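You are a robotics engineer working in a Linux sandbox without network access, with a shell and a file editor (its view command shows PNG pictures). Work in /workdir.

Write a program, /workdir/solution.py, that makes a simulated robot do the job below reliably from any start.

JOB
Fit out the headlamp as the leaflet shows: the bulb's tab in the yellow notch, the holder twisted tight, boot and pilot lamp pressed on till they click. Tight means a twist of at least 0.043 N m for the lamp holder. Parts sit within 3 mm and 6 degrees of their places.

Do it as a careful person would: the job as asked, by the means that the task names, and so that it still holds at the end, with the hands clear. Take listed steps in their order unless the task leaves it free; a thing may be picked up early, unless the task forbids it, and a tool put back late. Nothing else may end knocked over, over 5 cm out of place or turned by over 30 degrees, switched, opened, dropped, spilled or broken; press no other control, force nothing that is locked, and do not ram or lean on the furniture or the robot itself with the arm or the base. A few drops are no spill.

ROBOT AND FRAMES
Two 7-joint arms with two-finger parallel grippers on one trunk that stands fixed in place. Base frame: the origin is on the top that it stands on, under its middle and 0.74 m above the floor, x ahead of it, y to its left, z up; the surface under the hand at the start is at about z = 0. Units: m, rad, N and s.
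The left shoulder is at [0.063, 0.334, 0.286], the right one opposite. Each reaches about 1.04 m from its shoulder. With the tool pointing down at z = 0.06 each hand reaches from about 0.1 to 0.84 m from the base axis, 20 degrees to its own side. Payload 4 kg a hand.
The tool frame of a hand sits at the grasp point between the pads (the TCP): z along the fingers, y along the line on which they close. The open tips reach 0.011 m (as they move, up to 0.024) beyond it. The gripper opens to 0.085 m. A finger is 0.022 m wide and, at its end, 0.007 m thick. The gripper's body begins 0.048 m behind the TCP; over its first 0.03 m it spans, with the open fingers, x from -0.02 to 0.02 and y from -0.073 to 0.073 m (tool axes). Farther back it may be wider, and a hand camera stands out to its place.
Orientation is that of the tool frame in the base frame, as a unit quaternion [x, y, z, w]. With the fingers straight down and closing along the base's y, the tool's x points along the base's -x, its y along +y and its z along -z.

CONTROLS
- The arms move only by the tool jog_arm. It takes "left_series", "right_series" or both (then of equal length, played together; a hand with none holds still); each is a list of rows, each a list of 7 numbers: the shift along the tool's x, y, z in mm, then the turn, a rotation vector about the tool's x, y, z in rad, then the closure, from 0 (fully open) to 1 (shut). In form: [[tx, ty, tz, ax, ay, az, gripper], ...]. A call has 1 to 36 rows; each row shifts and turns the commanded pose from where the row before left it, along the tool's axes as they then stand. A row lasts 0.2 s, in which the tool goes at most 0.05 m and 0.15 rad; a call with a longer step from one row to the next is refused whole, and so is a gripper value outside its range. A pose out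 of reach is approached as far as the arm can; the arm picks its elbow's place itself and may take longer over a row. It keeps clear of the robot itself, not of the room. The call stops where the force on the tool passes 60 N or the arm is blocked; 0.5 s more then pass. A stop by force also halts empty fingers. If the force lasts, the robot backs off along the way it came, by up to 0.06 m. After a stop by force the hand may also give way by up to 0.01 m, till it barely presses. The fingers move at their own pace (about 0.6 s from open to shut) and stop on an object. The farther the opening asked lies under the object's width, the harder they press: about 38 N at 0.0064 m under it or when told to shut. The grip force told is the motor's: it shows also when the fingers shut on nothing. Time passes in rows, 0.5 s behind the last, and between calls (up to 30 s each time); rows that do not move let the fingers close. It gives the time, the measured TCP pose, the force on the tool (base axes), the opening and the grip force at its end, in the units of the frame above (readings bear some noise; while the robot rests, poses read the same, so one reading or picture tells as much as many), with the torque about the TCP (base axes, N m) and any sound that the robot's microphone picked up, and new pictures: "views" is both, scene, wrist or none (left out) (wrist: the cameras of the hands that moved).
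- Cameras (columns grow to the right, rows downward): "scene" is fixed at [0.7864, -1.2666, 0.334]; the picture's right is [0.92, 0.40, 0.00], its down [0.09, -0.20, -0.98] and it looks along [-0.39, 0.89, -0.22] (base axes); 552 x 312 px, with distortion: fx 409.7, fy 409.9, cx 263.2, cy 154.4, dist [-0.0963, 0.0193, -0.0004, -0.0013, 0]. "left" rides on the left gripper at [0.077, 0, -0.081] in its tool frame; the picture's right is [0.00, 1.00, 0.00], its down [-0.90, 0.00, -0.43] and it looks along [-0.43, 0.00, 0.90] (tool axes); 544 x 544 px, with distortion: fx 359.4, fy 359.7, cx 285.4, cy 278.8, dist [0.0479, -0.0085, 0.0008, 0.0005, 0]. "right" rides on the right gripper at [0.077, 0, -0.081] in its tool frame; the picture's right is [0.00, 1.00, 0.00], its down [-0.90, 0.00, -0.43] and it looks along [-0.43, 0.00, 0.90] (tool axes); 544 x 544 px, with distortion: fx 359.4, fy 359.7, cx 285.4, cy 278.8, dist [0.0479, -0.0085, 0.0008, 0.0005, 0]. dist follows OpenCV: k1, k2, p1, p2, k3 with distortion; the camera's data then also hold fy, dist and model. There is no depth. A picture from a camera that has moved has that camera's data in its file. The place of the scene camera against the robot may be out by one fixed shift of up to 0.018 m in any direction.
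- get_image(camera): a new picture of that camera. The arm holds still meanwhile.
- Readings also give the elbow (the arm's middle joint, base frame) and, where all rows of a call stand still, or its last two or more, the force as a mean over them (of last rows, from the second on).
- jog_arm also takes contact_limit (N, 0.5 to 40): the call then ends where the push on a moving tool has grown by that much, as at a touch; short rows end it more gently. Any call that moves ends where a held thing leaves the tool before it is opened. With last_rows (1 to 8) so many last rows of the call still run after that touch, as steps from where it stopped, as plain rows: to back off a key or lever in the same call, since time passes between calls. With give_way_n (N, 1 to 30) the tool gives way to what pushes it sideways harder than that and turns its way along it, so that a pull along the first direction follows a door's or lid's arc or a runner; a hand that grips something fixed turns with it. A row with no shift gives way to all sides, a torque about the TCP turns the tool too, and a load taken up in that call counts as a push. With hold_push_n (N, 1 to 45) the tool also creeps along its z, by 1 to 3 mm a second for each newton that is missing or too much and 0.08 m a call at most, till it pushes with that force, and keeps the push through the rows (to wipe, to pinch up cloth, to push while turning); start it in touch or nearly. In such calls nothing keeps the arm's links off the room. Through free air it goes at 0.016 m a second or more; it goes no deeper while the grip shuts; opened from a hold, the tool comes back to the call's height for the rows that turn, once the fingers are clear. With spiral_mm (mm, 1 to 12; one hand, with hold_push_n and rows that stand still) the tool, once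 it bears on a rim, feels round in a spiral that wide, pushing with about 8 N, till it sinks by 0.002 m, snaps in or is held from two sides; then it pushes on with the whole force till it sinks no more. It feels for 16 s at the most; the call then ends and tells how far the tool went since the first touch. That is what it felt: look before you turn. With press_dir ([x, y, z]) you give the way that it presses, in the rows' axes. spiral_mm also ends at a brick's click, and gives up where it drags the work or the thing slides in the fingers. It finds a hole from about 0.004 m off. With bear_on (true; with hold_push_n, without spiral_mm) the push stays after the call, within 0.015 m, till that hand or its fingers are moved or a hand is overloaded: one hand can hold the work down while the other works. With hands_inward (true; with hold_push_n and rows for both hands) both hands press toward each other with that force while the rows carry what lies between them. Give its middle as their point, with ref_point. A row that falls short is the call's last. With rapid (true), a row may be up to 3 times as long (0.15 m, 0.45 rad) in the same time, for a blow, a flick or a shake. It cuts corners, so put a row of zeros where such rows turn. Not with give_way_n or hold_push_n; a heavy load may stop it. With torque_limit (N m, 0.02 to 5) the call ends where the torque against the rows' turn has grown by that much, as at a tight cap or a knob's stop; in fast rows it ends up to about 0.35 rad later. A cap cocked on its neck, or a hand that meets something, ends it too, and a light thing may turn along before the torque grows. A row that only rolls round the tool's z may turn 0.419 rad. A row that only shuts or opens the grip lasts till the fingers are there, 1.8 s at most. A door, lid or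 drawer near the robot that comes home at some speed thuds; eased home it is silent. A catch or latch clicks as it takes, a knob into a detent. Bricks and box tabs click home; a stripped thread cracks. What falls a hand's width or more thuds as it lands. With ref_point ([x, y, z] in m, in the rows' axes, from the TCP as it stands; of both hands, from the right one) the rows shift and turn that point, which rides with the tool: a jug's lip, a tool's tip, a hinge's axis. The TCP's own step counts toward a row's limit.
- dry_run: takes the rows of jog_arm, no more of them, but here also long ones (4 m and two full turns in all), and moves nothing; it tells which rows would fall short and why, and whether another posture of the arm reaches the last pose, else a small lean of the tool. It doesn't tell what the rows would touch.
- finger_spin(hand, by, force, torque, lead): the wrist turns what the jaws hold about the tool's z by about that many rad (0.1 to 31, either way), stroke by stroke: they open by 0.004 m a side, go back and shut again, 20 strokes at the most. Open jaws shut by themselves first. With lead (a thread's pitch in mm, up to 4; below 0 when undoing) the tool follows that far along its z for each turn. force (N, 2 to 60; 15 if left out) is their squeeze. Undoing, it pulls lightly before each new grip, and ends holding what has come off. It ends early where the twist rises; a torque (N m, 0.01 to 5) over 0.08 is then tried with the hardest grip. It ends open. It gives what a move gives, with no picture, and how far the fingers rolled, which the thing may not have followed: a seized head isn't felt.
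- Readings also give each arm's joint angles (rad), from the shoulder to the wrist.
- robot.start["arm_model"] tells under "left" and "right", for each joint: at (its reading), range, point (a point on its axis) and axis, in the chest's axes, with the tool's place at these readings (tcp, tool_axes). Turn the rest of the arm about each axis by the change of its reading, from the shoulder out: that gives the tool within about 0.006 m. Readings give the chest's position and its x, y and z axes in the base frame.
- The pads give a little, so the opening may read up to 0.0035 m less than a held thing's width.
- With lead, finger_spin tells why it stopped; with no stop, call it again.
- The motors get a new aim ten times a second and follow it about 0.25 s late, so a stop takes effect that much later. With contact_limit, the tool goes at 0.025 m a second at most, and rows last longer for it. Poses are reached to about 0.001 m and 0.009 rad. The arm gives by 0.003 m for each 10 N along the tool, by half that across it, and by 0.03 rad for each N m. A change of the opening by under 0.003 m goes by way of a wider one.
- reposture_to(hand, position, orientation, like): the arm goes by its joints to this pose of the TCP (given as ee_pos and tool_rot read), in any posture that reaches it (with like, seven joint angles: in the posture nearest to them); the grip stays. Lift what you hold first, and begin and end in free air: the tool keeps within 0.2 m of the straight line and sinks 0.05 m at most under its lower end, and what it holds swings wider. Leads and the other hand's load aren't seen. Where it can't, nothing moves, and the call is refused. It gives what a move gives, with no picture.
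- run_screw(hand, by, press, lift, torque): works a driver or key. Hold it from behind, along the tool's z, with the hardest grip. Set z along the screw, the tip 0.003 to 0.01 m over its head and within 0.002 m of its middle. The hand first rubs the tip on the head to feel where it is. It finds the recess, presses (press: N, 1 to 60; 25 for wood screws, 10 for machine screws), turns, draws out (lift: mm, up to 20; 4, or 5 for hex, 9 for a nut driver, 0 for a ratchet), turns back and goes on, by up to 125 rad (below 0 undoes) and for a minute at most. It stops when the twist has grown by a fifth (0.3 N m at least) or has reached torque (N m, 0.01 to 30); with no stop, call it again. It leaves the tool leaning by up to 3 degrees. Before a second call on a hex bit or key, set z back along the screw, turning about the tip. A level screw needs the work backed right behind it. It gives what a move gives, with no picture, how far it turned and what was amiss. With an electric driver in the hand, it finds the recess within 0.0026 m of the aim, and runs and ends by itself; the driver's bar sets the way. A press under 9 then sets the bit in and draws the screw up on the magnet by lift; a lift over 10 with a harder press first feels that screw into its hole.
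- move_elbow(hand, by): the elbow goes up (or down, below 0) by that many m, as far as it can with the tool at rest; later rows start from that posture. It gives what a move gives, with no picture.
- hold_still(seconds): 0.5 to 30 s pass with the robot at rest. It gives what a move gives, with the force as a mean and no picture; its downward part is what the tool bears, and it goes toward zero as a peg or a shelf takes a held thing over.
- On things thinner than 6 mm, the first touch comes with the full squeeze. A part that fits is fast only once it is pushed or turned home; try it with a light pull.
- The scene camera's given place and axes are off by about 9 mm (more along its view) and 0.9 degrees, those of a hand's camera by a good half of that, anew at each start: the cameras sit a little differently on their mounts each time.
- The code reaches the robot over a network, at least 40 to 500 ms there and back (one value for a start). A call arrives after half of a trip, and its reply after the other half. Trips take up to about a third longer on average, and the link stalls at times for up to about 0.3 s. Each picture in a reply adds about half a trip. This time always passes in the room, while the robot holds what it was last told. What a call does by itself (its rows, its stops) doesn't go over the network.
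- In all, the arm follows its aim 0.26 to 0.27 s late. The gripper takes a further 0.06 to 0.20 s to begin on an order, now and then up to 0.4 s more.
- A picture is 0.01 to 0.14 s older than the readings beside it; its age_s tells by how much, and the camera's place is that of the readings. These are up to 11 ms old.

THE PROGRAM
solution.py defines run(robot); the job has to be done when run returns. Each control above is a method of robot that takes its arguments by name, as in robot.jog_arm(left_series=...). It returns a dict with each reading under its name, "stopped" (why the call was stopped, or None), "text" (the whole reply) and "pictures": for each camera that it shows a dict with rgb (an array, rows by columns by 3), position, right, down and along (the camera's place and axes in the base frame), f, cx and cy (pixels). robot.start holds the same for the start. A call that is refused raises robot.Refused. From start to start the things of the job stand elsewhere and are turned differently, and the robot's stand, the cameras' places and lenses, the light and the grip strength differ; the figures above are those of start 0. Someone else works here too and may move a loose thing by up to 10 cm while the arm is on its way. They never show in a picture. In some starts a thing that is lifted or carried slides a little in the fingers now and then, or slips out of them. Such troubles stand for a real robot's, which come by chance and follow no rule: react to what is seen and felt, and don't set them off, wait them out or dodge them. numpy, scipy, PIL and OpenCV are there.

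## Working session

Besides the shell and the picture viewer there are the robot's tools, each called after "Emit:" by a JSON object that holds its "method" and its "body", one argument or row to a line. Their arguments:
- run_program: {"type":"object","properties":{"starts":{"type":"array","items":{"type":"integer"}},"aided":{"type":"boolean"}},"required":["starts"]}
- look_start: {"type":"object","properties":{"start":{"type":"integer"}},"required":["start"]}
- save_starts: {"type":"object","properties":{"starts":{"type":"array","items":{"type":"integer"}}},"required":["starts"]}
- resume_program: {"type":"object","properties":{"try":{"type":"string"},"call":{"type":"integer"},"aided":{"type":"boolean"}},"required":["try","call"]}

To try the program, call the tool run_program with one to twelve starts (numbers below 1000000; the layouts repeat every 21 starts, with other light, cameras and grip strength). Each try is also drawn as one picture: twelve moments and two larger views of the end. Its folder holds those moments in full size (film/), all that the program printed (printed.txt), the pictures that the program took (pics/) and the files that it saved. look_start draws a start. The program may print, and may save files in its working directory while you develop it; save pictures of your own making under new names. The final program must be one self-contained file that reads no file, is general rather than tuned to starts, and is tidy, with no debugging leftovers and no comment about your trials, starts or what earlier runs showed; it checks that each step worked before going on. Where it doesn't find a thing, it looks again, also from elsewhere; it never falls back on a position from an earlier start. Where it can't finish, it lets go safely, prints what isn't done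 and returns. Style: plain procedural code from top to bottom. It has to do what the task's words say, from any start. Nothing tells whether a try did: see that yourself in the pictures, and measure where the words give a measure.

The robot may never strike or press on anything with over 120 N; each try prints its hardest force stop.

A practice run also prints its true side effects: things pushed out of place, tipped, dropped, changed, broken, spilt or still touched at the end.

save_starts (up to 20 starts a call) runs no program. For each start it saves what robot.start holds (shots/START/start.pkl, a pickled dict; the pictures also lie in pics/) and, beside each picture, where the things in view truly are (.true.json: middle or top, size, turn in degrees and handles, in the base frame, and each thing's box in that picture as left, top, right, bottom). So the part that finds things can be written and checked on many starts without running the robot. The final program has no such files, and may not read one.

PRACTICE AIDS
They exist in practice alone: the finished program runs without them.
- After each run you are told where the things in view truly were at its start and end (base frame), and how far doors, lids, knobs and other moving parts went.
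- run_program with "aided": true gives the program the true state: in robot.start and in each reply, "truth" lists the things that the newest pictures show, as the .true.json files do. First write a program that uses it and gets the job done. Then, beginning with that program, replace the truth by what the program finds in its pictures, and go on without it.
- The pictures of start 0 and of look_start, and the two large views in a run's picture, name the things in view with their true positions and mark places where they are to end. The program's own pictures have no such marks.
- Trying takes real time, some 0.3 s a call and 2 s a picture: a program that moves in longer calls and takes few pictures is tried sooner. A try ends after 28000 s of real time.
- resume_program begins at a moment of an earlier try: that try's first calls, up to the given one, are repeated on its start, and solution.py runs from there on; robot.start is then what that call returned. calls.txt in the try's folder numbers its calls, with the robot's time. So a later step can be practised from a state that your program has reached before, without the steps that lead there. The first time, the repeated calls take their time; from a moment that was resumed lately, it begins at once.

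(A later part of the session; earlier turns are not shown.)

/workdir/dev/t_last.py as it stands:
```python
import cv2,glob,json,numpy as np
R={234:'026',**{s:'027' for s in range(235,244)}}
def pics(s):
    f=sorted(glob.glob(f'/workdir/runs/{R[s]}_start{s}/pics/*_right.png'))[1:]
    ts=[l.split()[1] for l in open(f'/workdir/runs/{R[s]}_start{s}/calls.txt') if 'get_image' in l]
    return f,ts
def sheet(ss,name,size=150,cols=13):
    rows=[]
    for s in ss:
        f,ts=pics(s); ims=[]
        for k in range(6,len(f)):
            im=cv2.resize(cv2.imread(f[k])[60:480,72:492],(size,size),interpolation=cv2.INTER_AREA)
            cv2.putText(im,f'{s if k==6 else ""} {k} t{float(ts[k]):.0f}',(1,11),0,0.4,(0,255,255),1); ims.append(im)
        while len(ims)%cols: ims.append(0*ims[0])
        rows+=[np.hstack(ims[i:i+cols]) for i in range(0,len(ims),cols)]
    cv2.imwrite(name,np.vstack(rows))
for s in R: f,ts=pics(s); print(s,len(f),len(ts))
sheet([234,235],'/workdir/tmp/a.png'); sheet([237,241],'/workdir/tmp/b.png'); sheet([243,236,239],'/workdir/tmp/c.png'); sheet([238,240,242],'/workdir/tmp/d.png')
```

View /workdir/tmp/a.png

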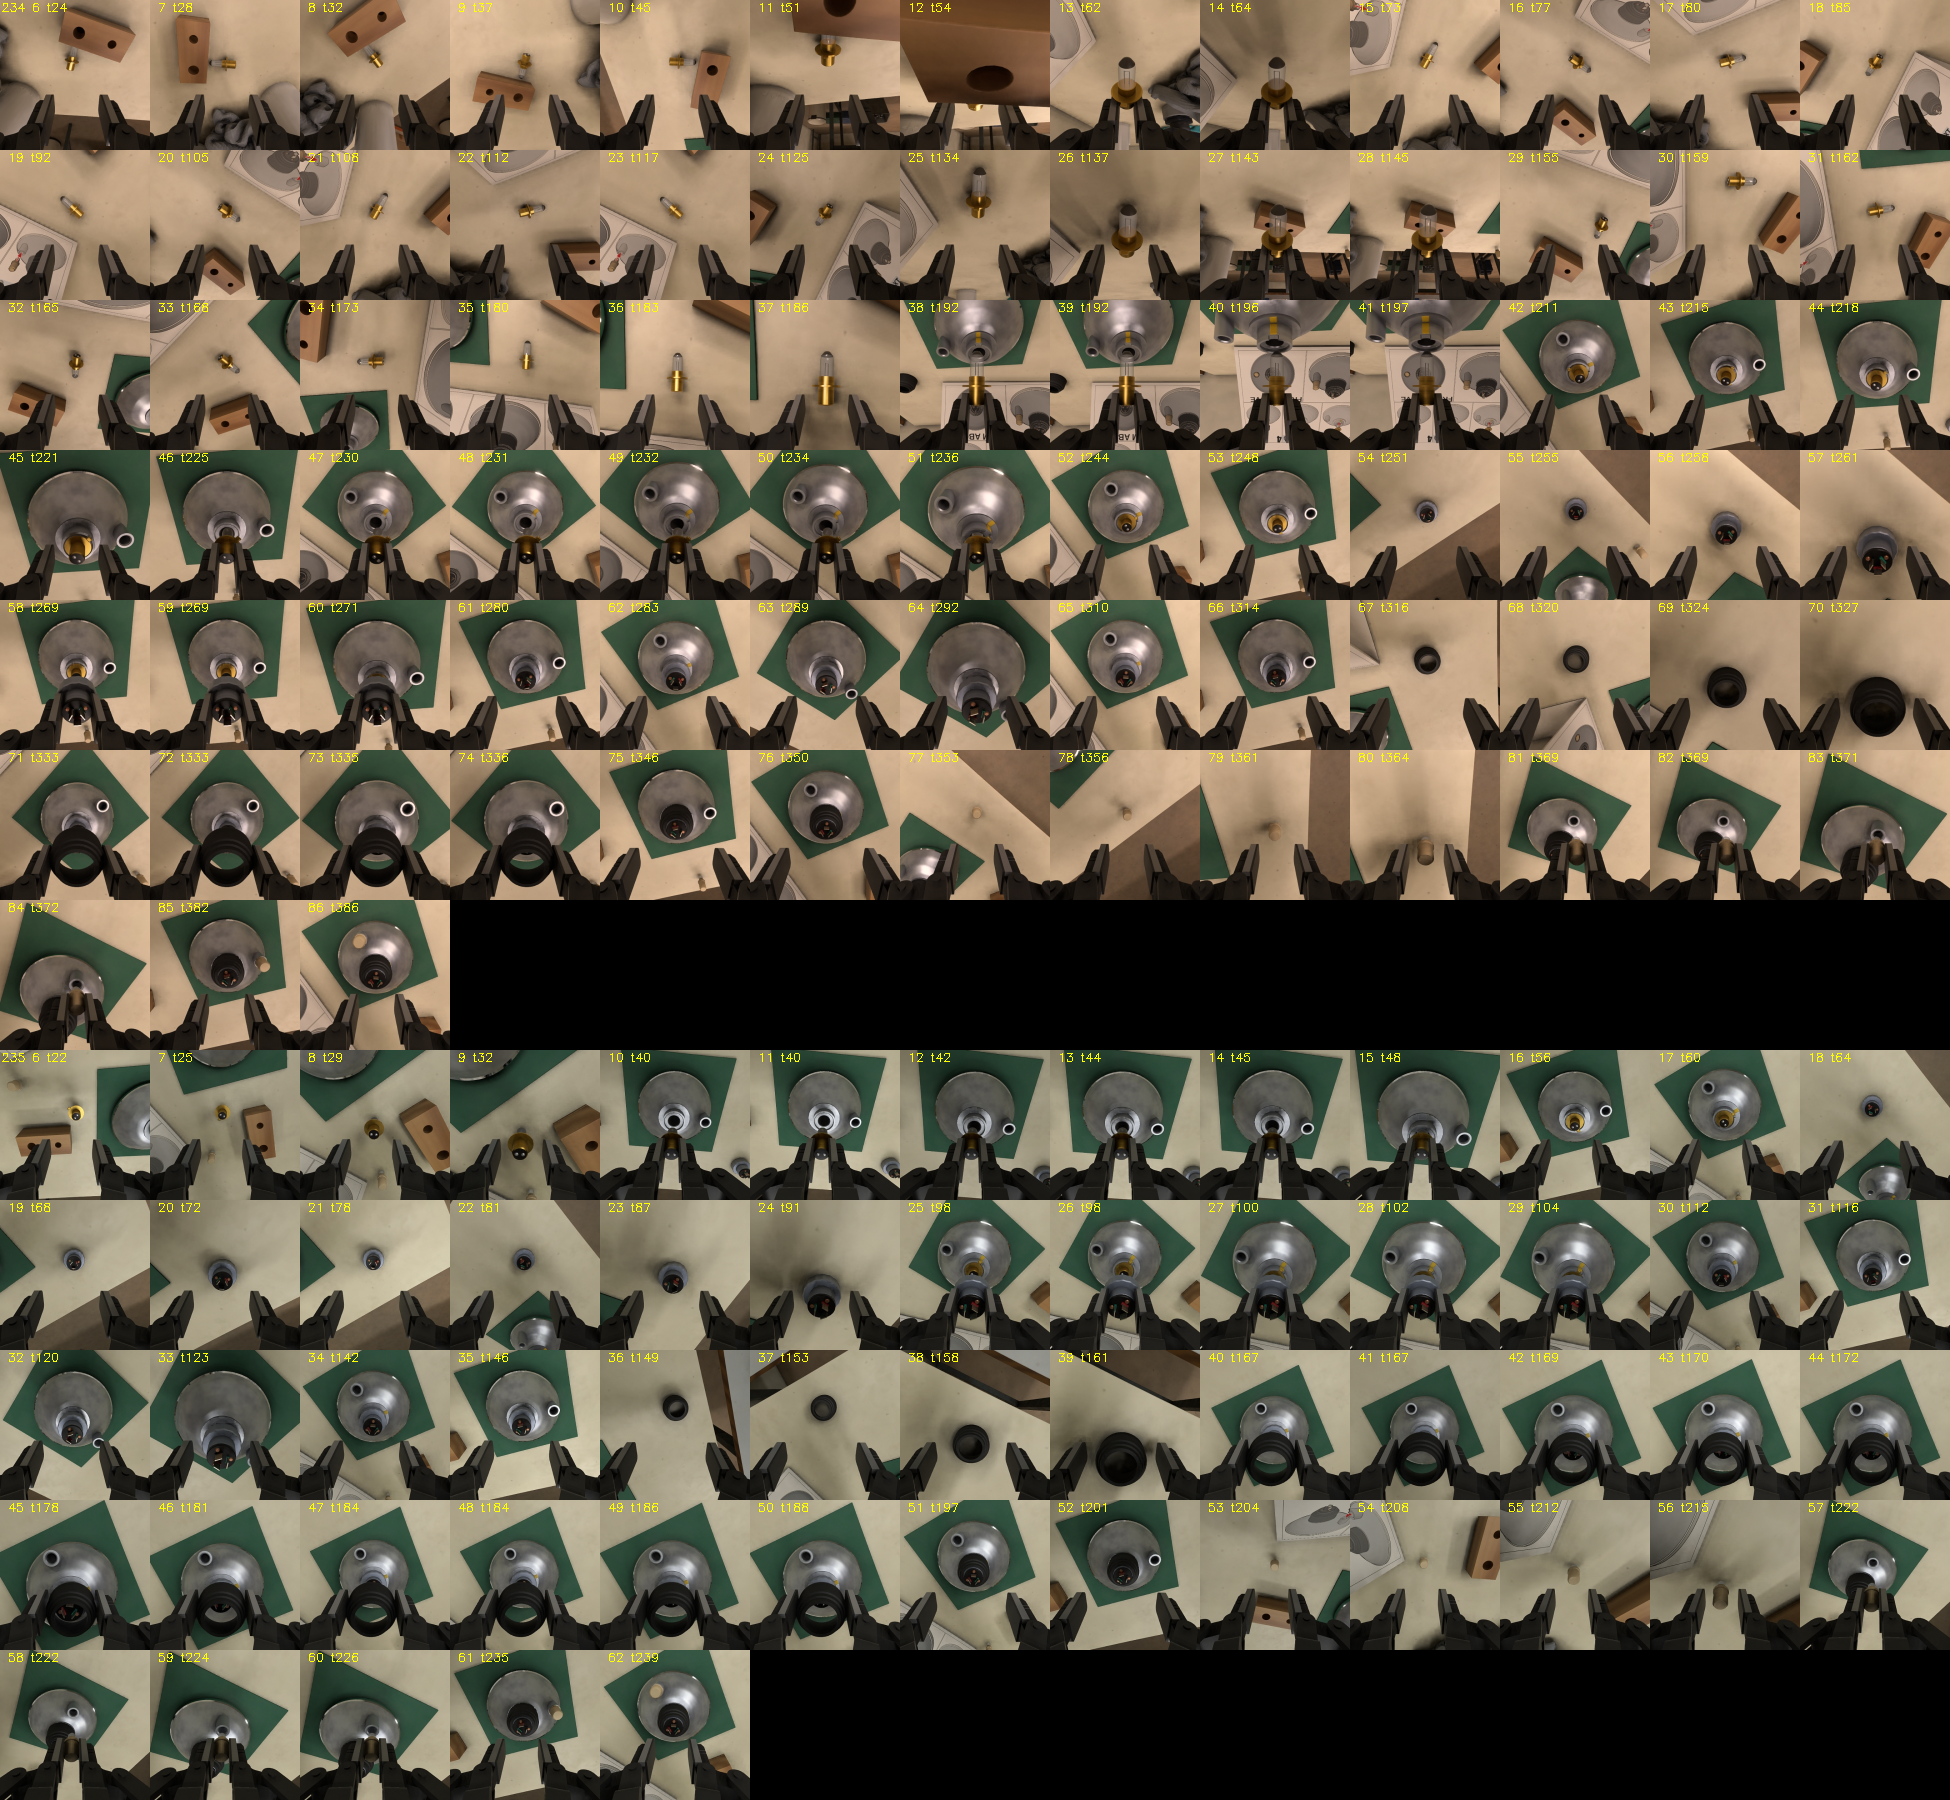

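View /workdir/tmp/b.png

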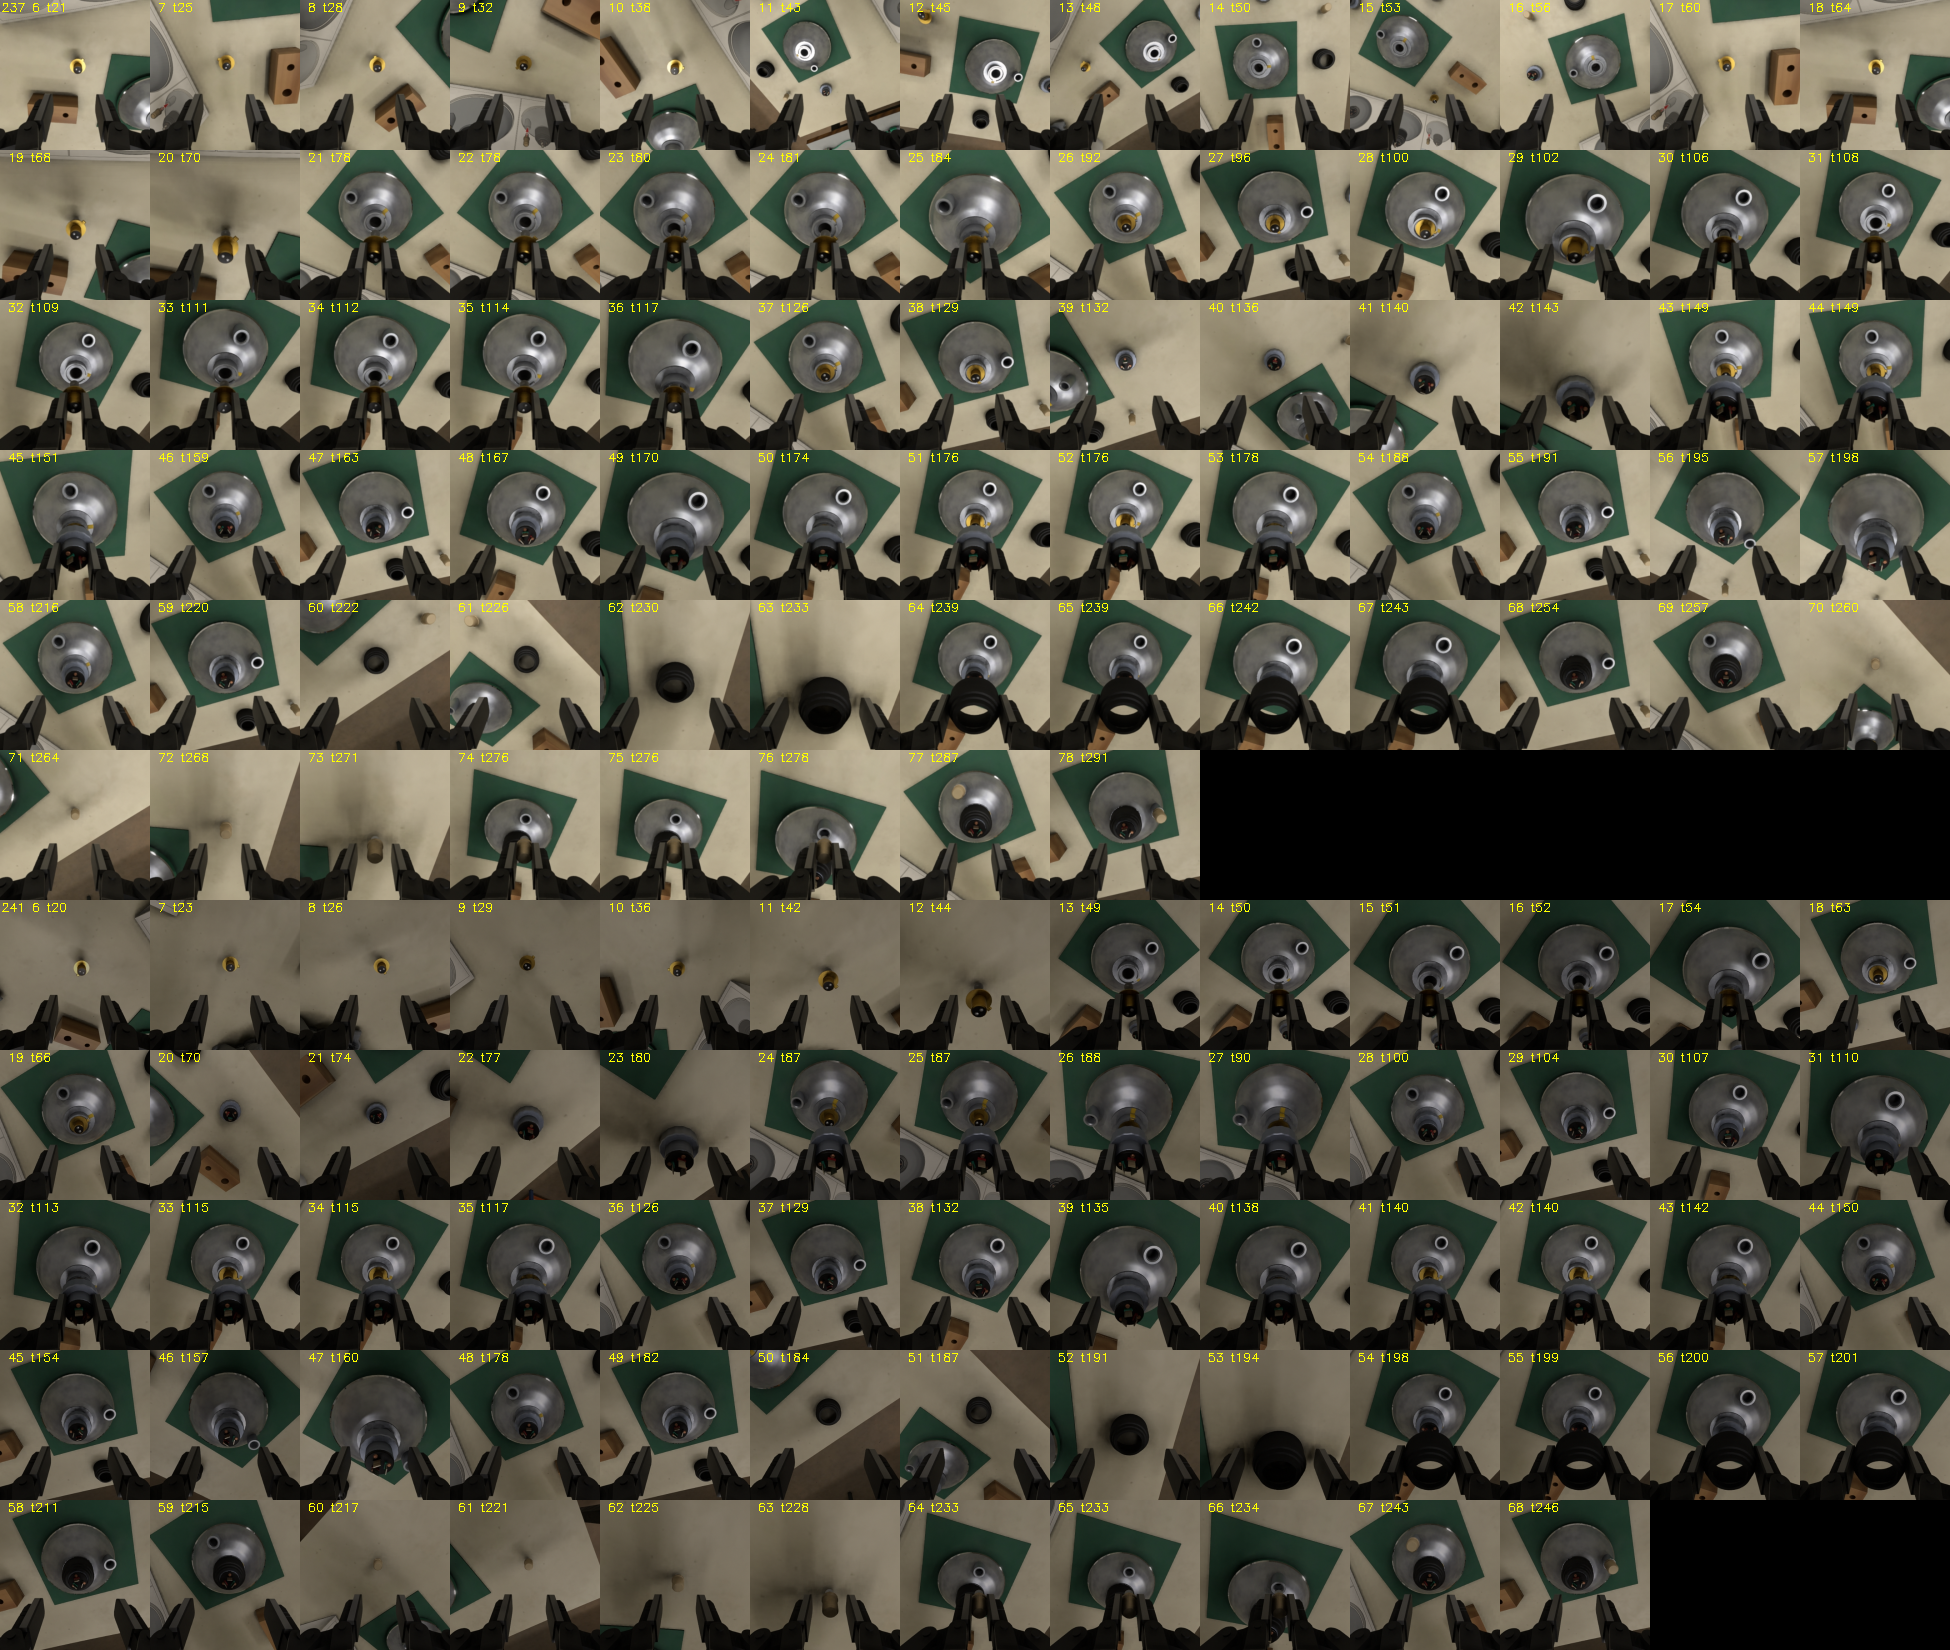

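View /workdir/tmp/c.png

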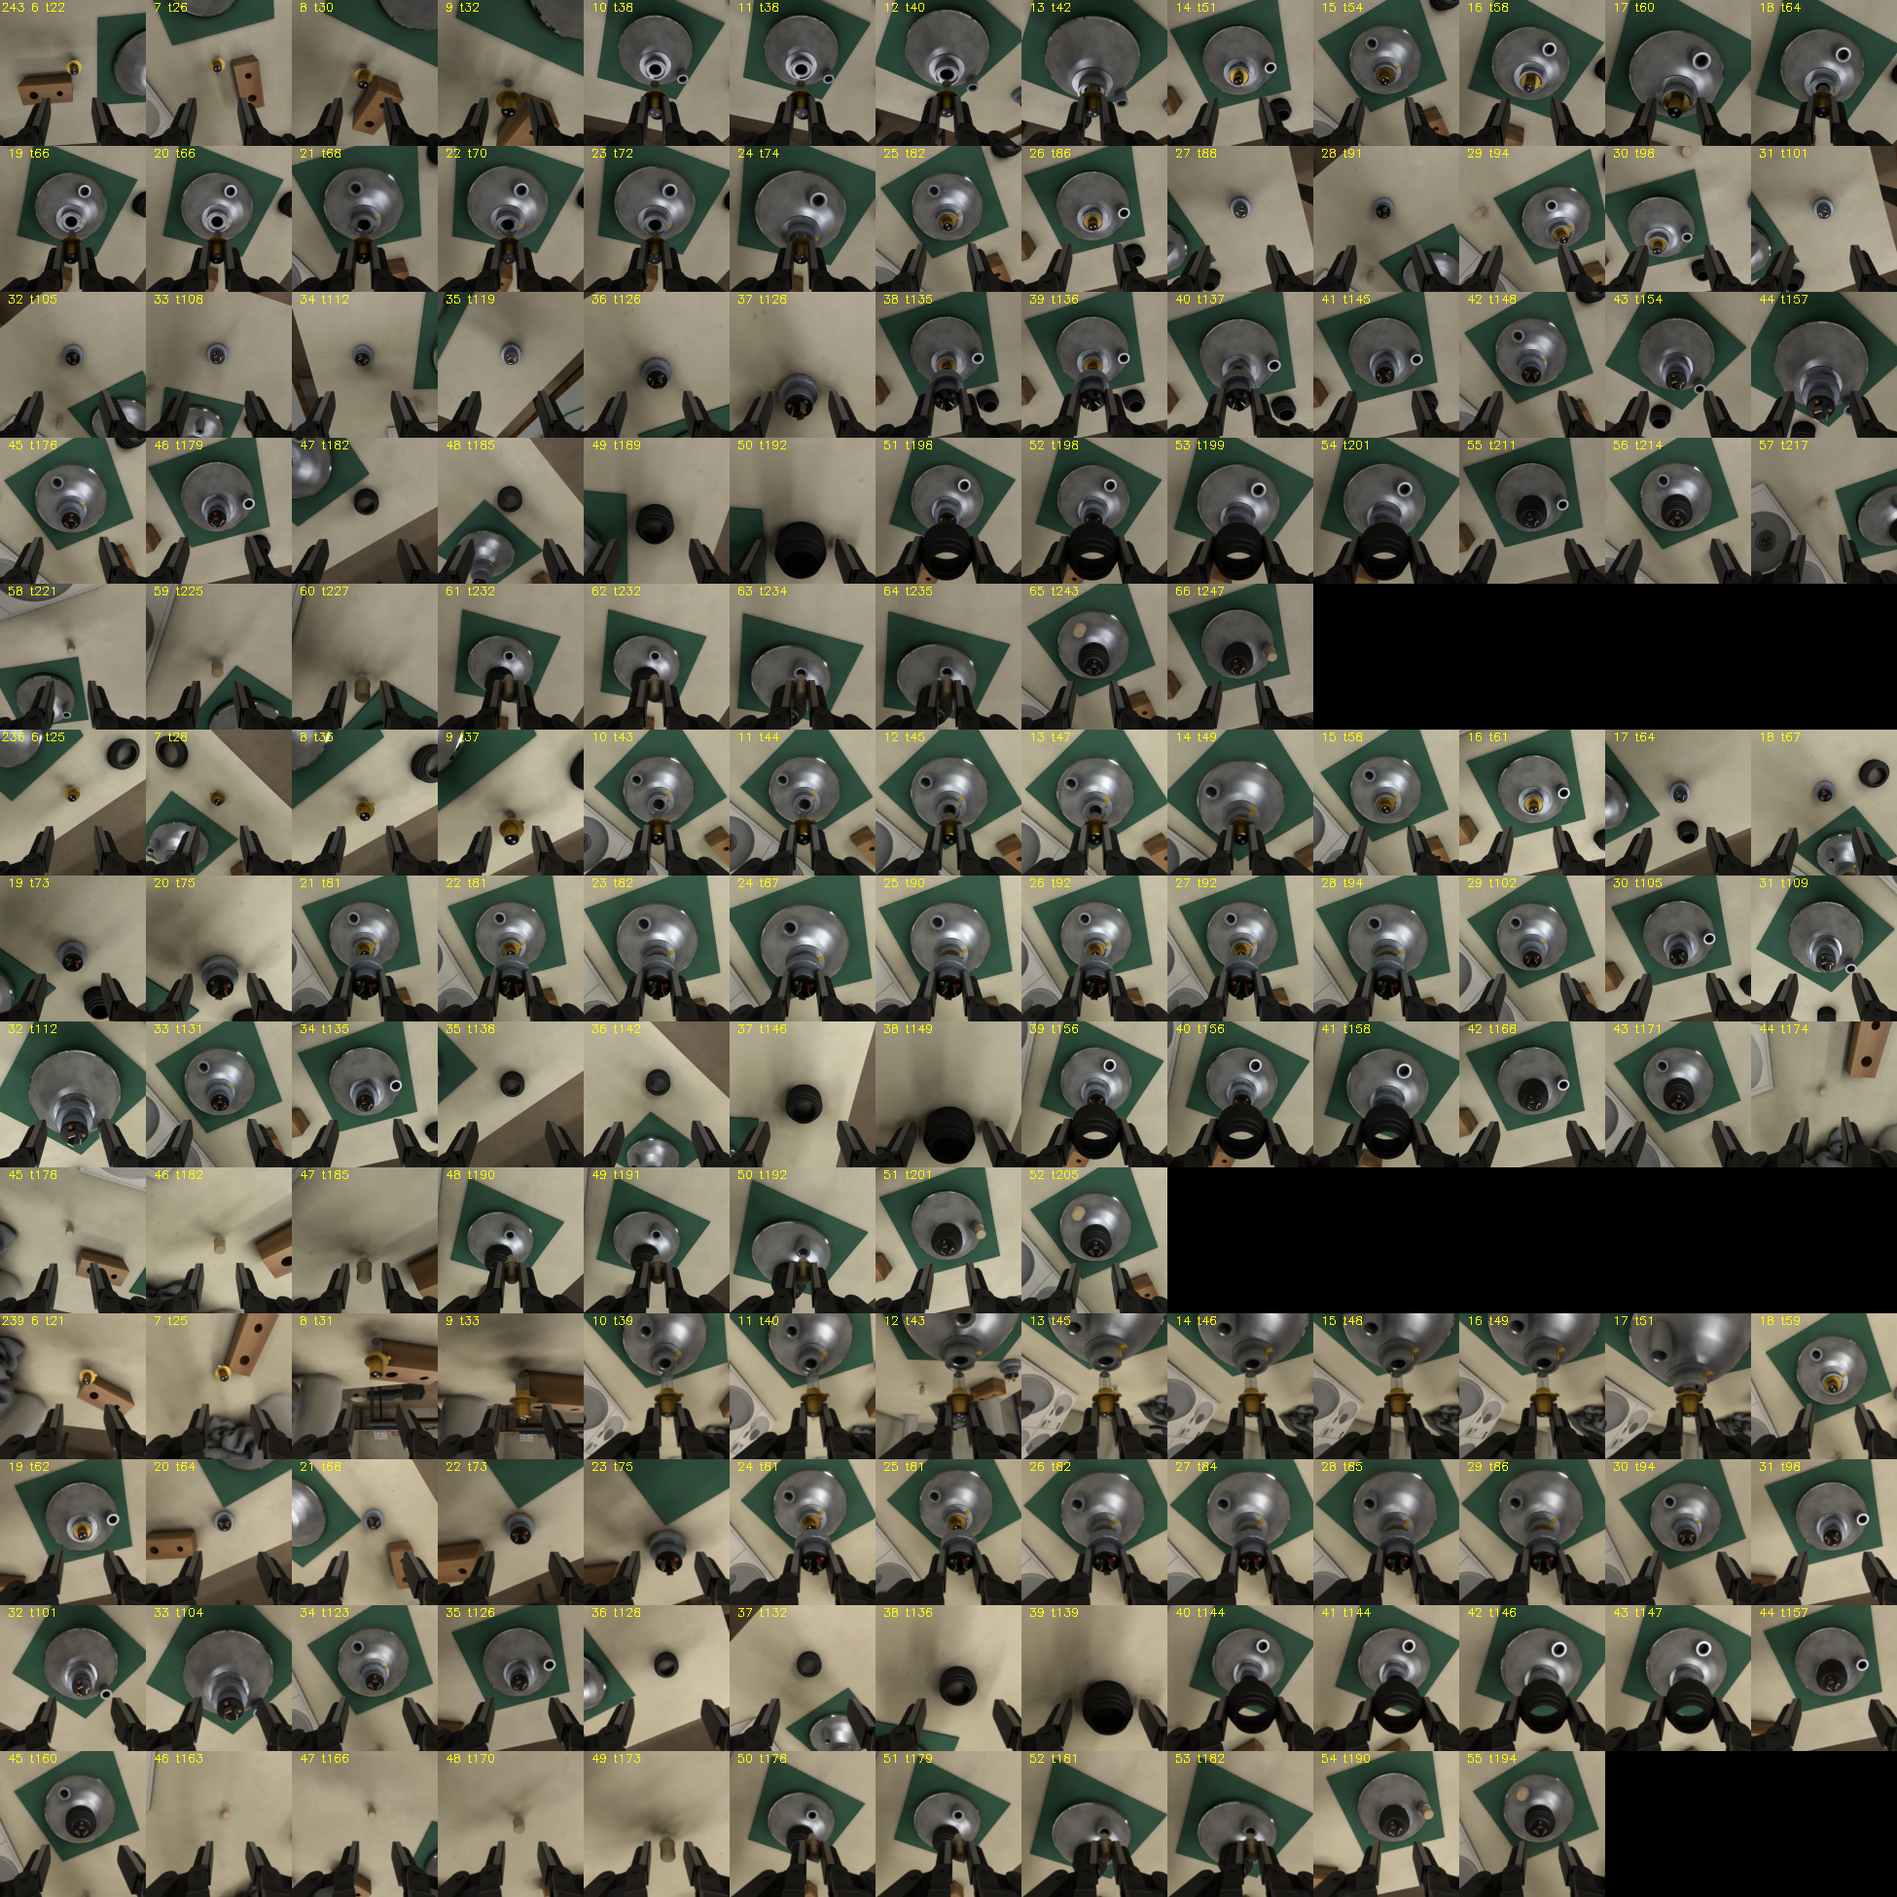

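View /workdir/tmp/d.png

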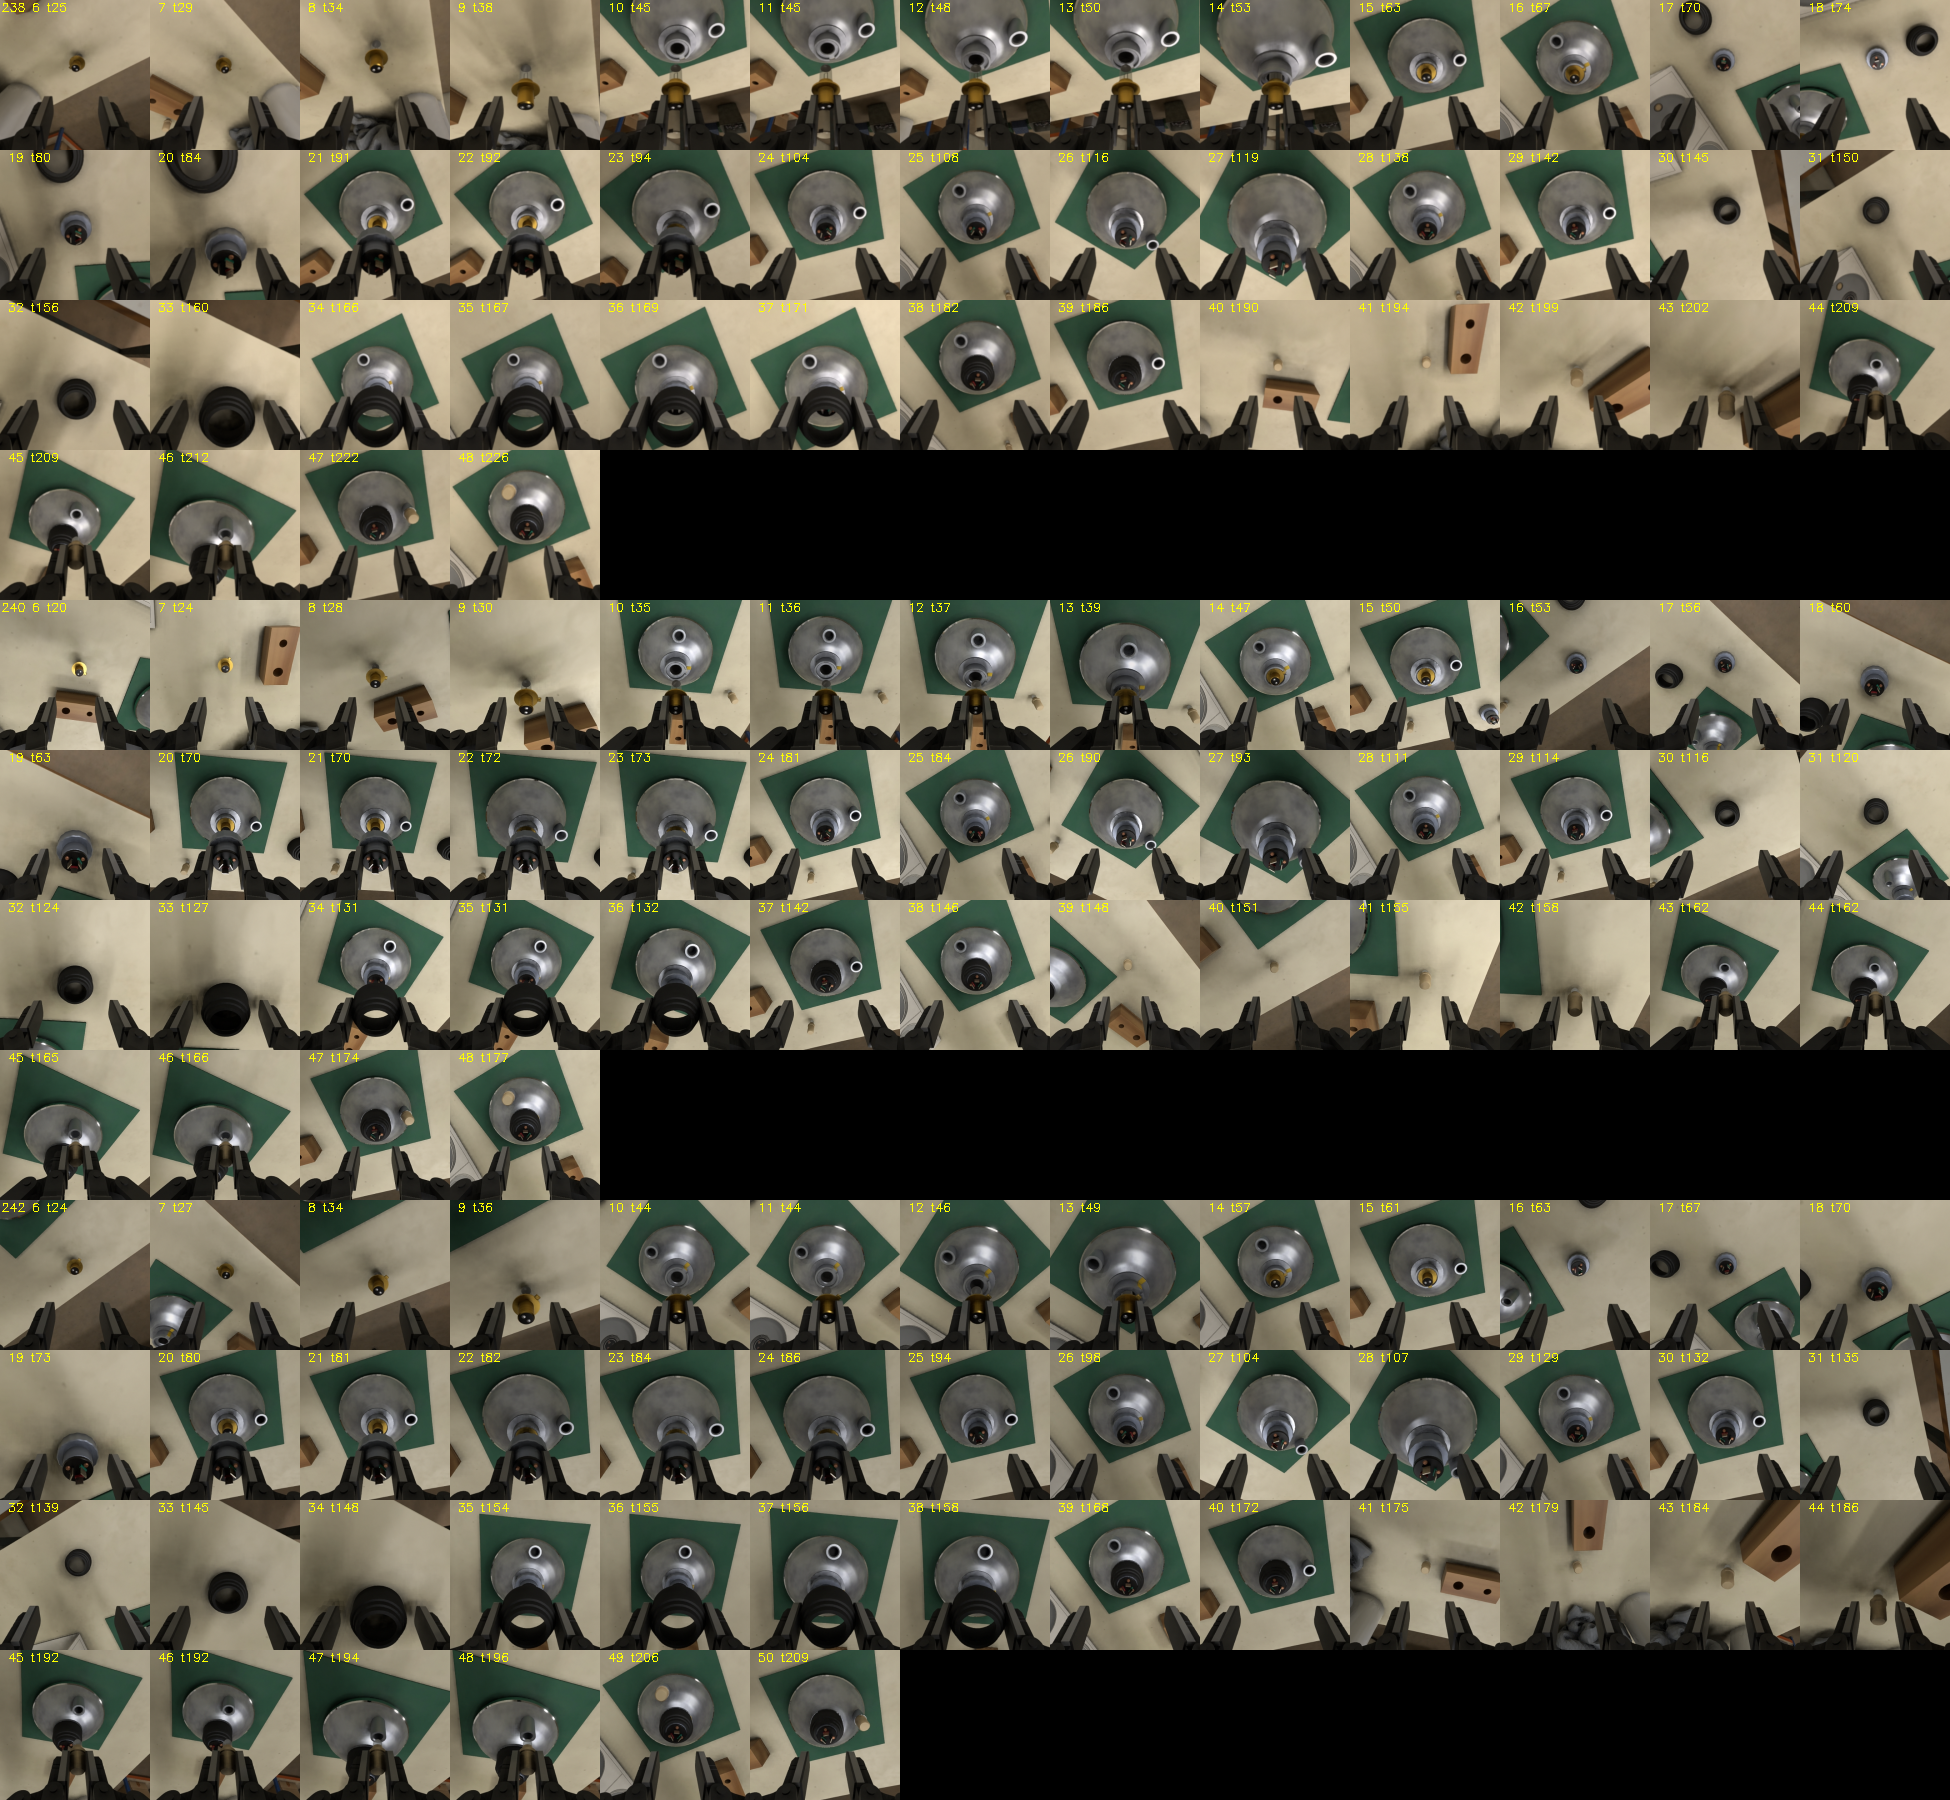

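```bash
cd /workdir && cat >> dev/t_last.py <<'E'
K={234:52,235:17,236:15,237:37,238:16,239:18,240:14,241:19,242:14,243:25}; ims=[]
for s,k in K.items():
    im=cv2.resize(cv2.imread(pics(s)[0][k])[200:320,230:350],(360,360),interpolation=cv2.INTER_CUBIC); cv2.putText(im,str(s),(3,18),0,0.6,(0,255,255),2); ims.append(im)
cv2.imwrite('/workdir/tmp/a.png',np.vstack([np.hstack(ims[:5]),np.hstack(ims[5:])]))
E
python dev/t_last.py >/dev/null; cmp solution.py runs/027_start243/solution.py && echo same; grep -n "open(\|truth\|DEBUG\|pickle" solution.py | head
```

```text
same
```

View /workdir/tmp/a.png

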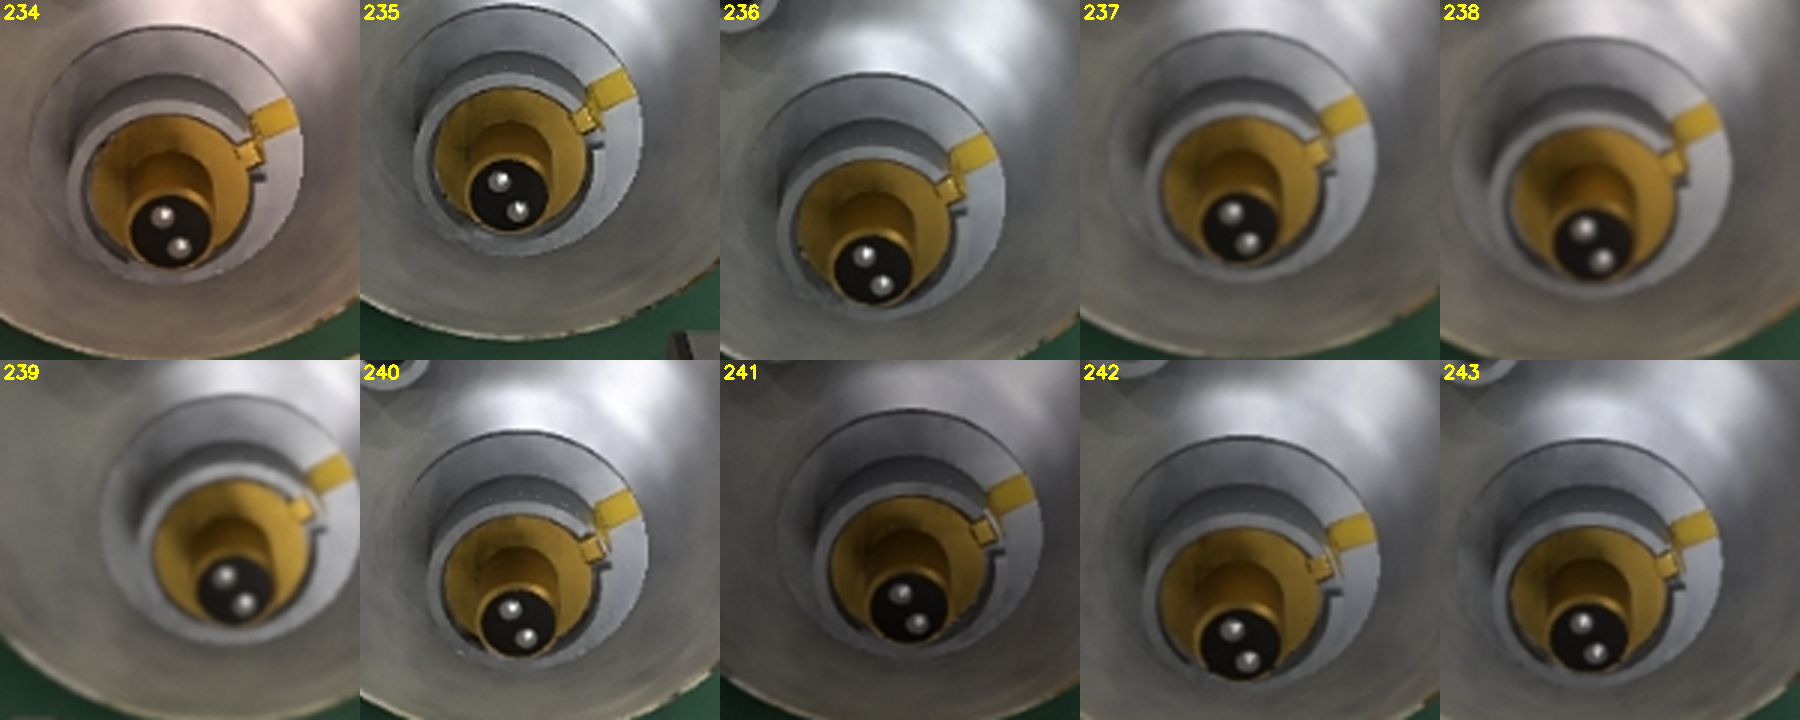

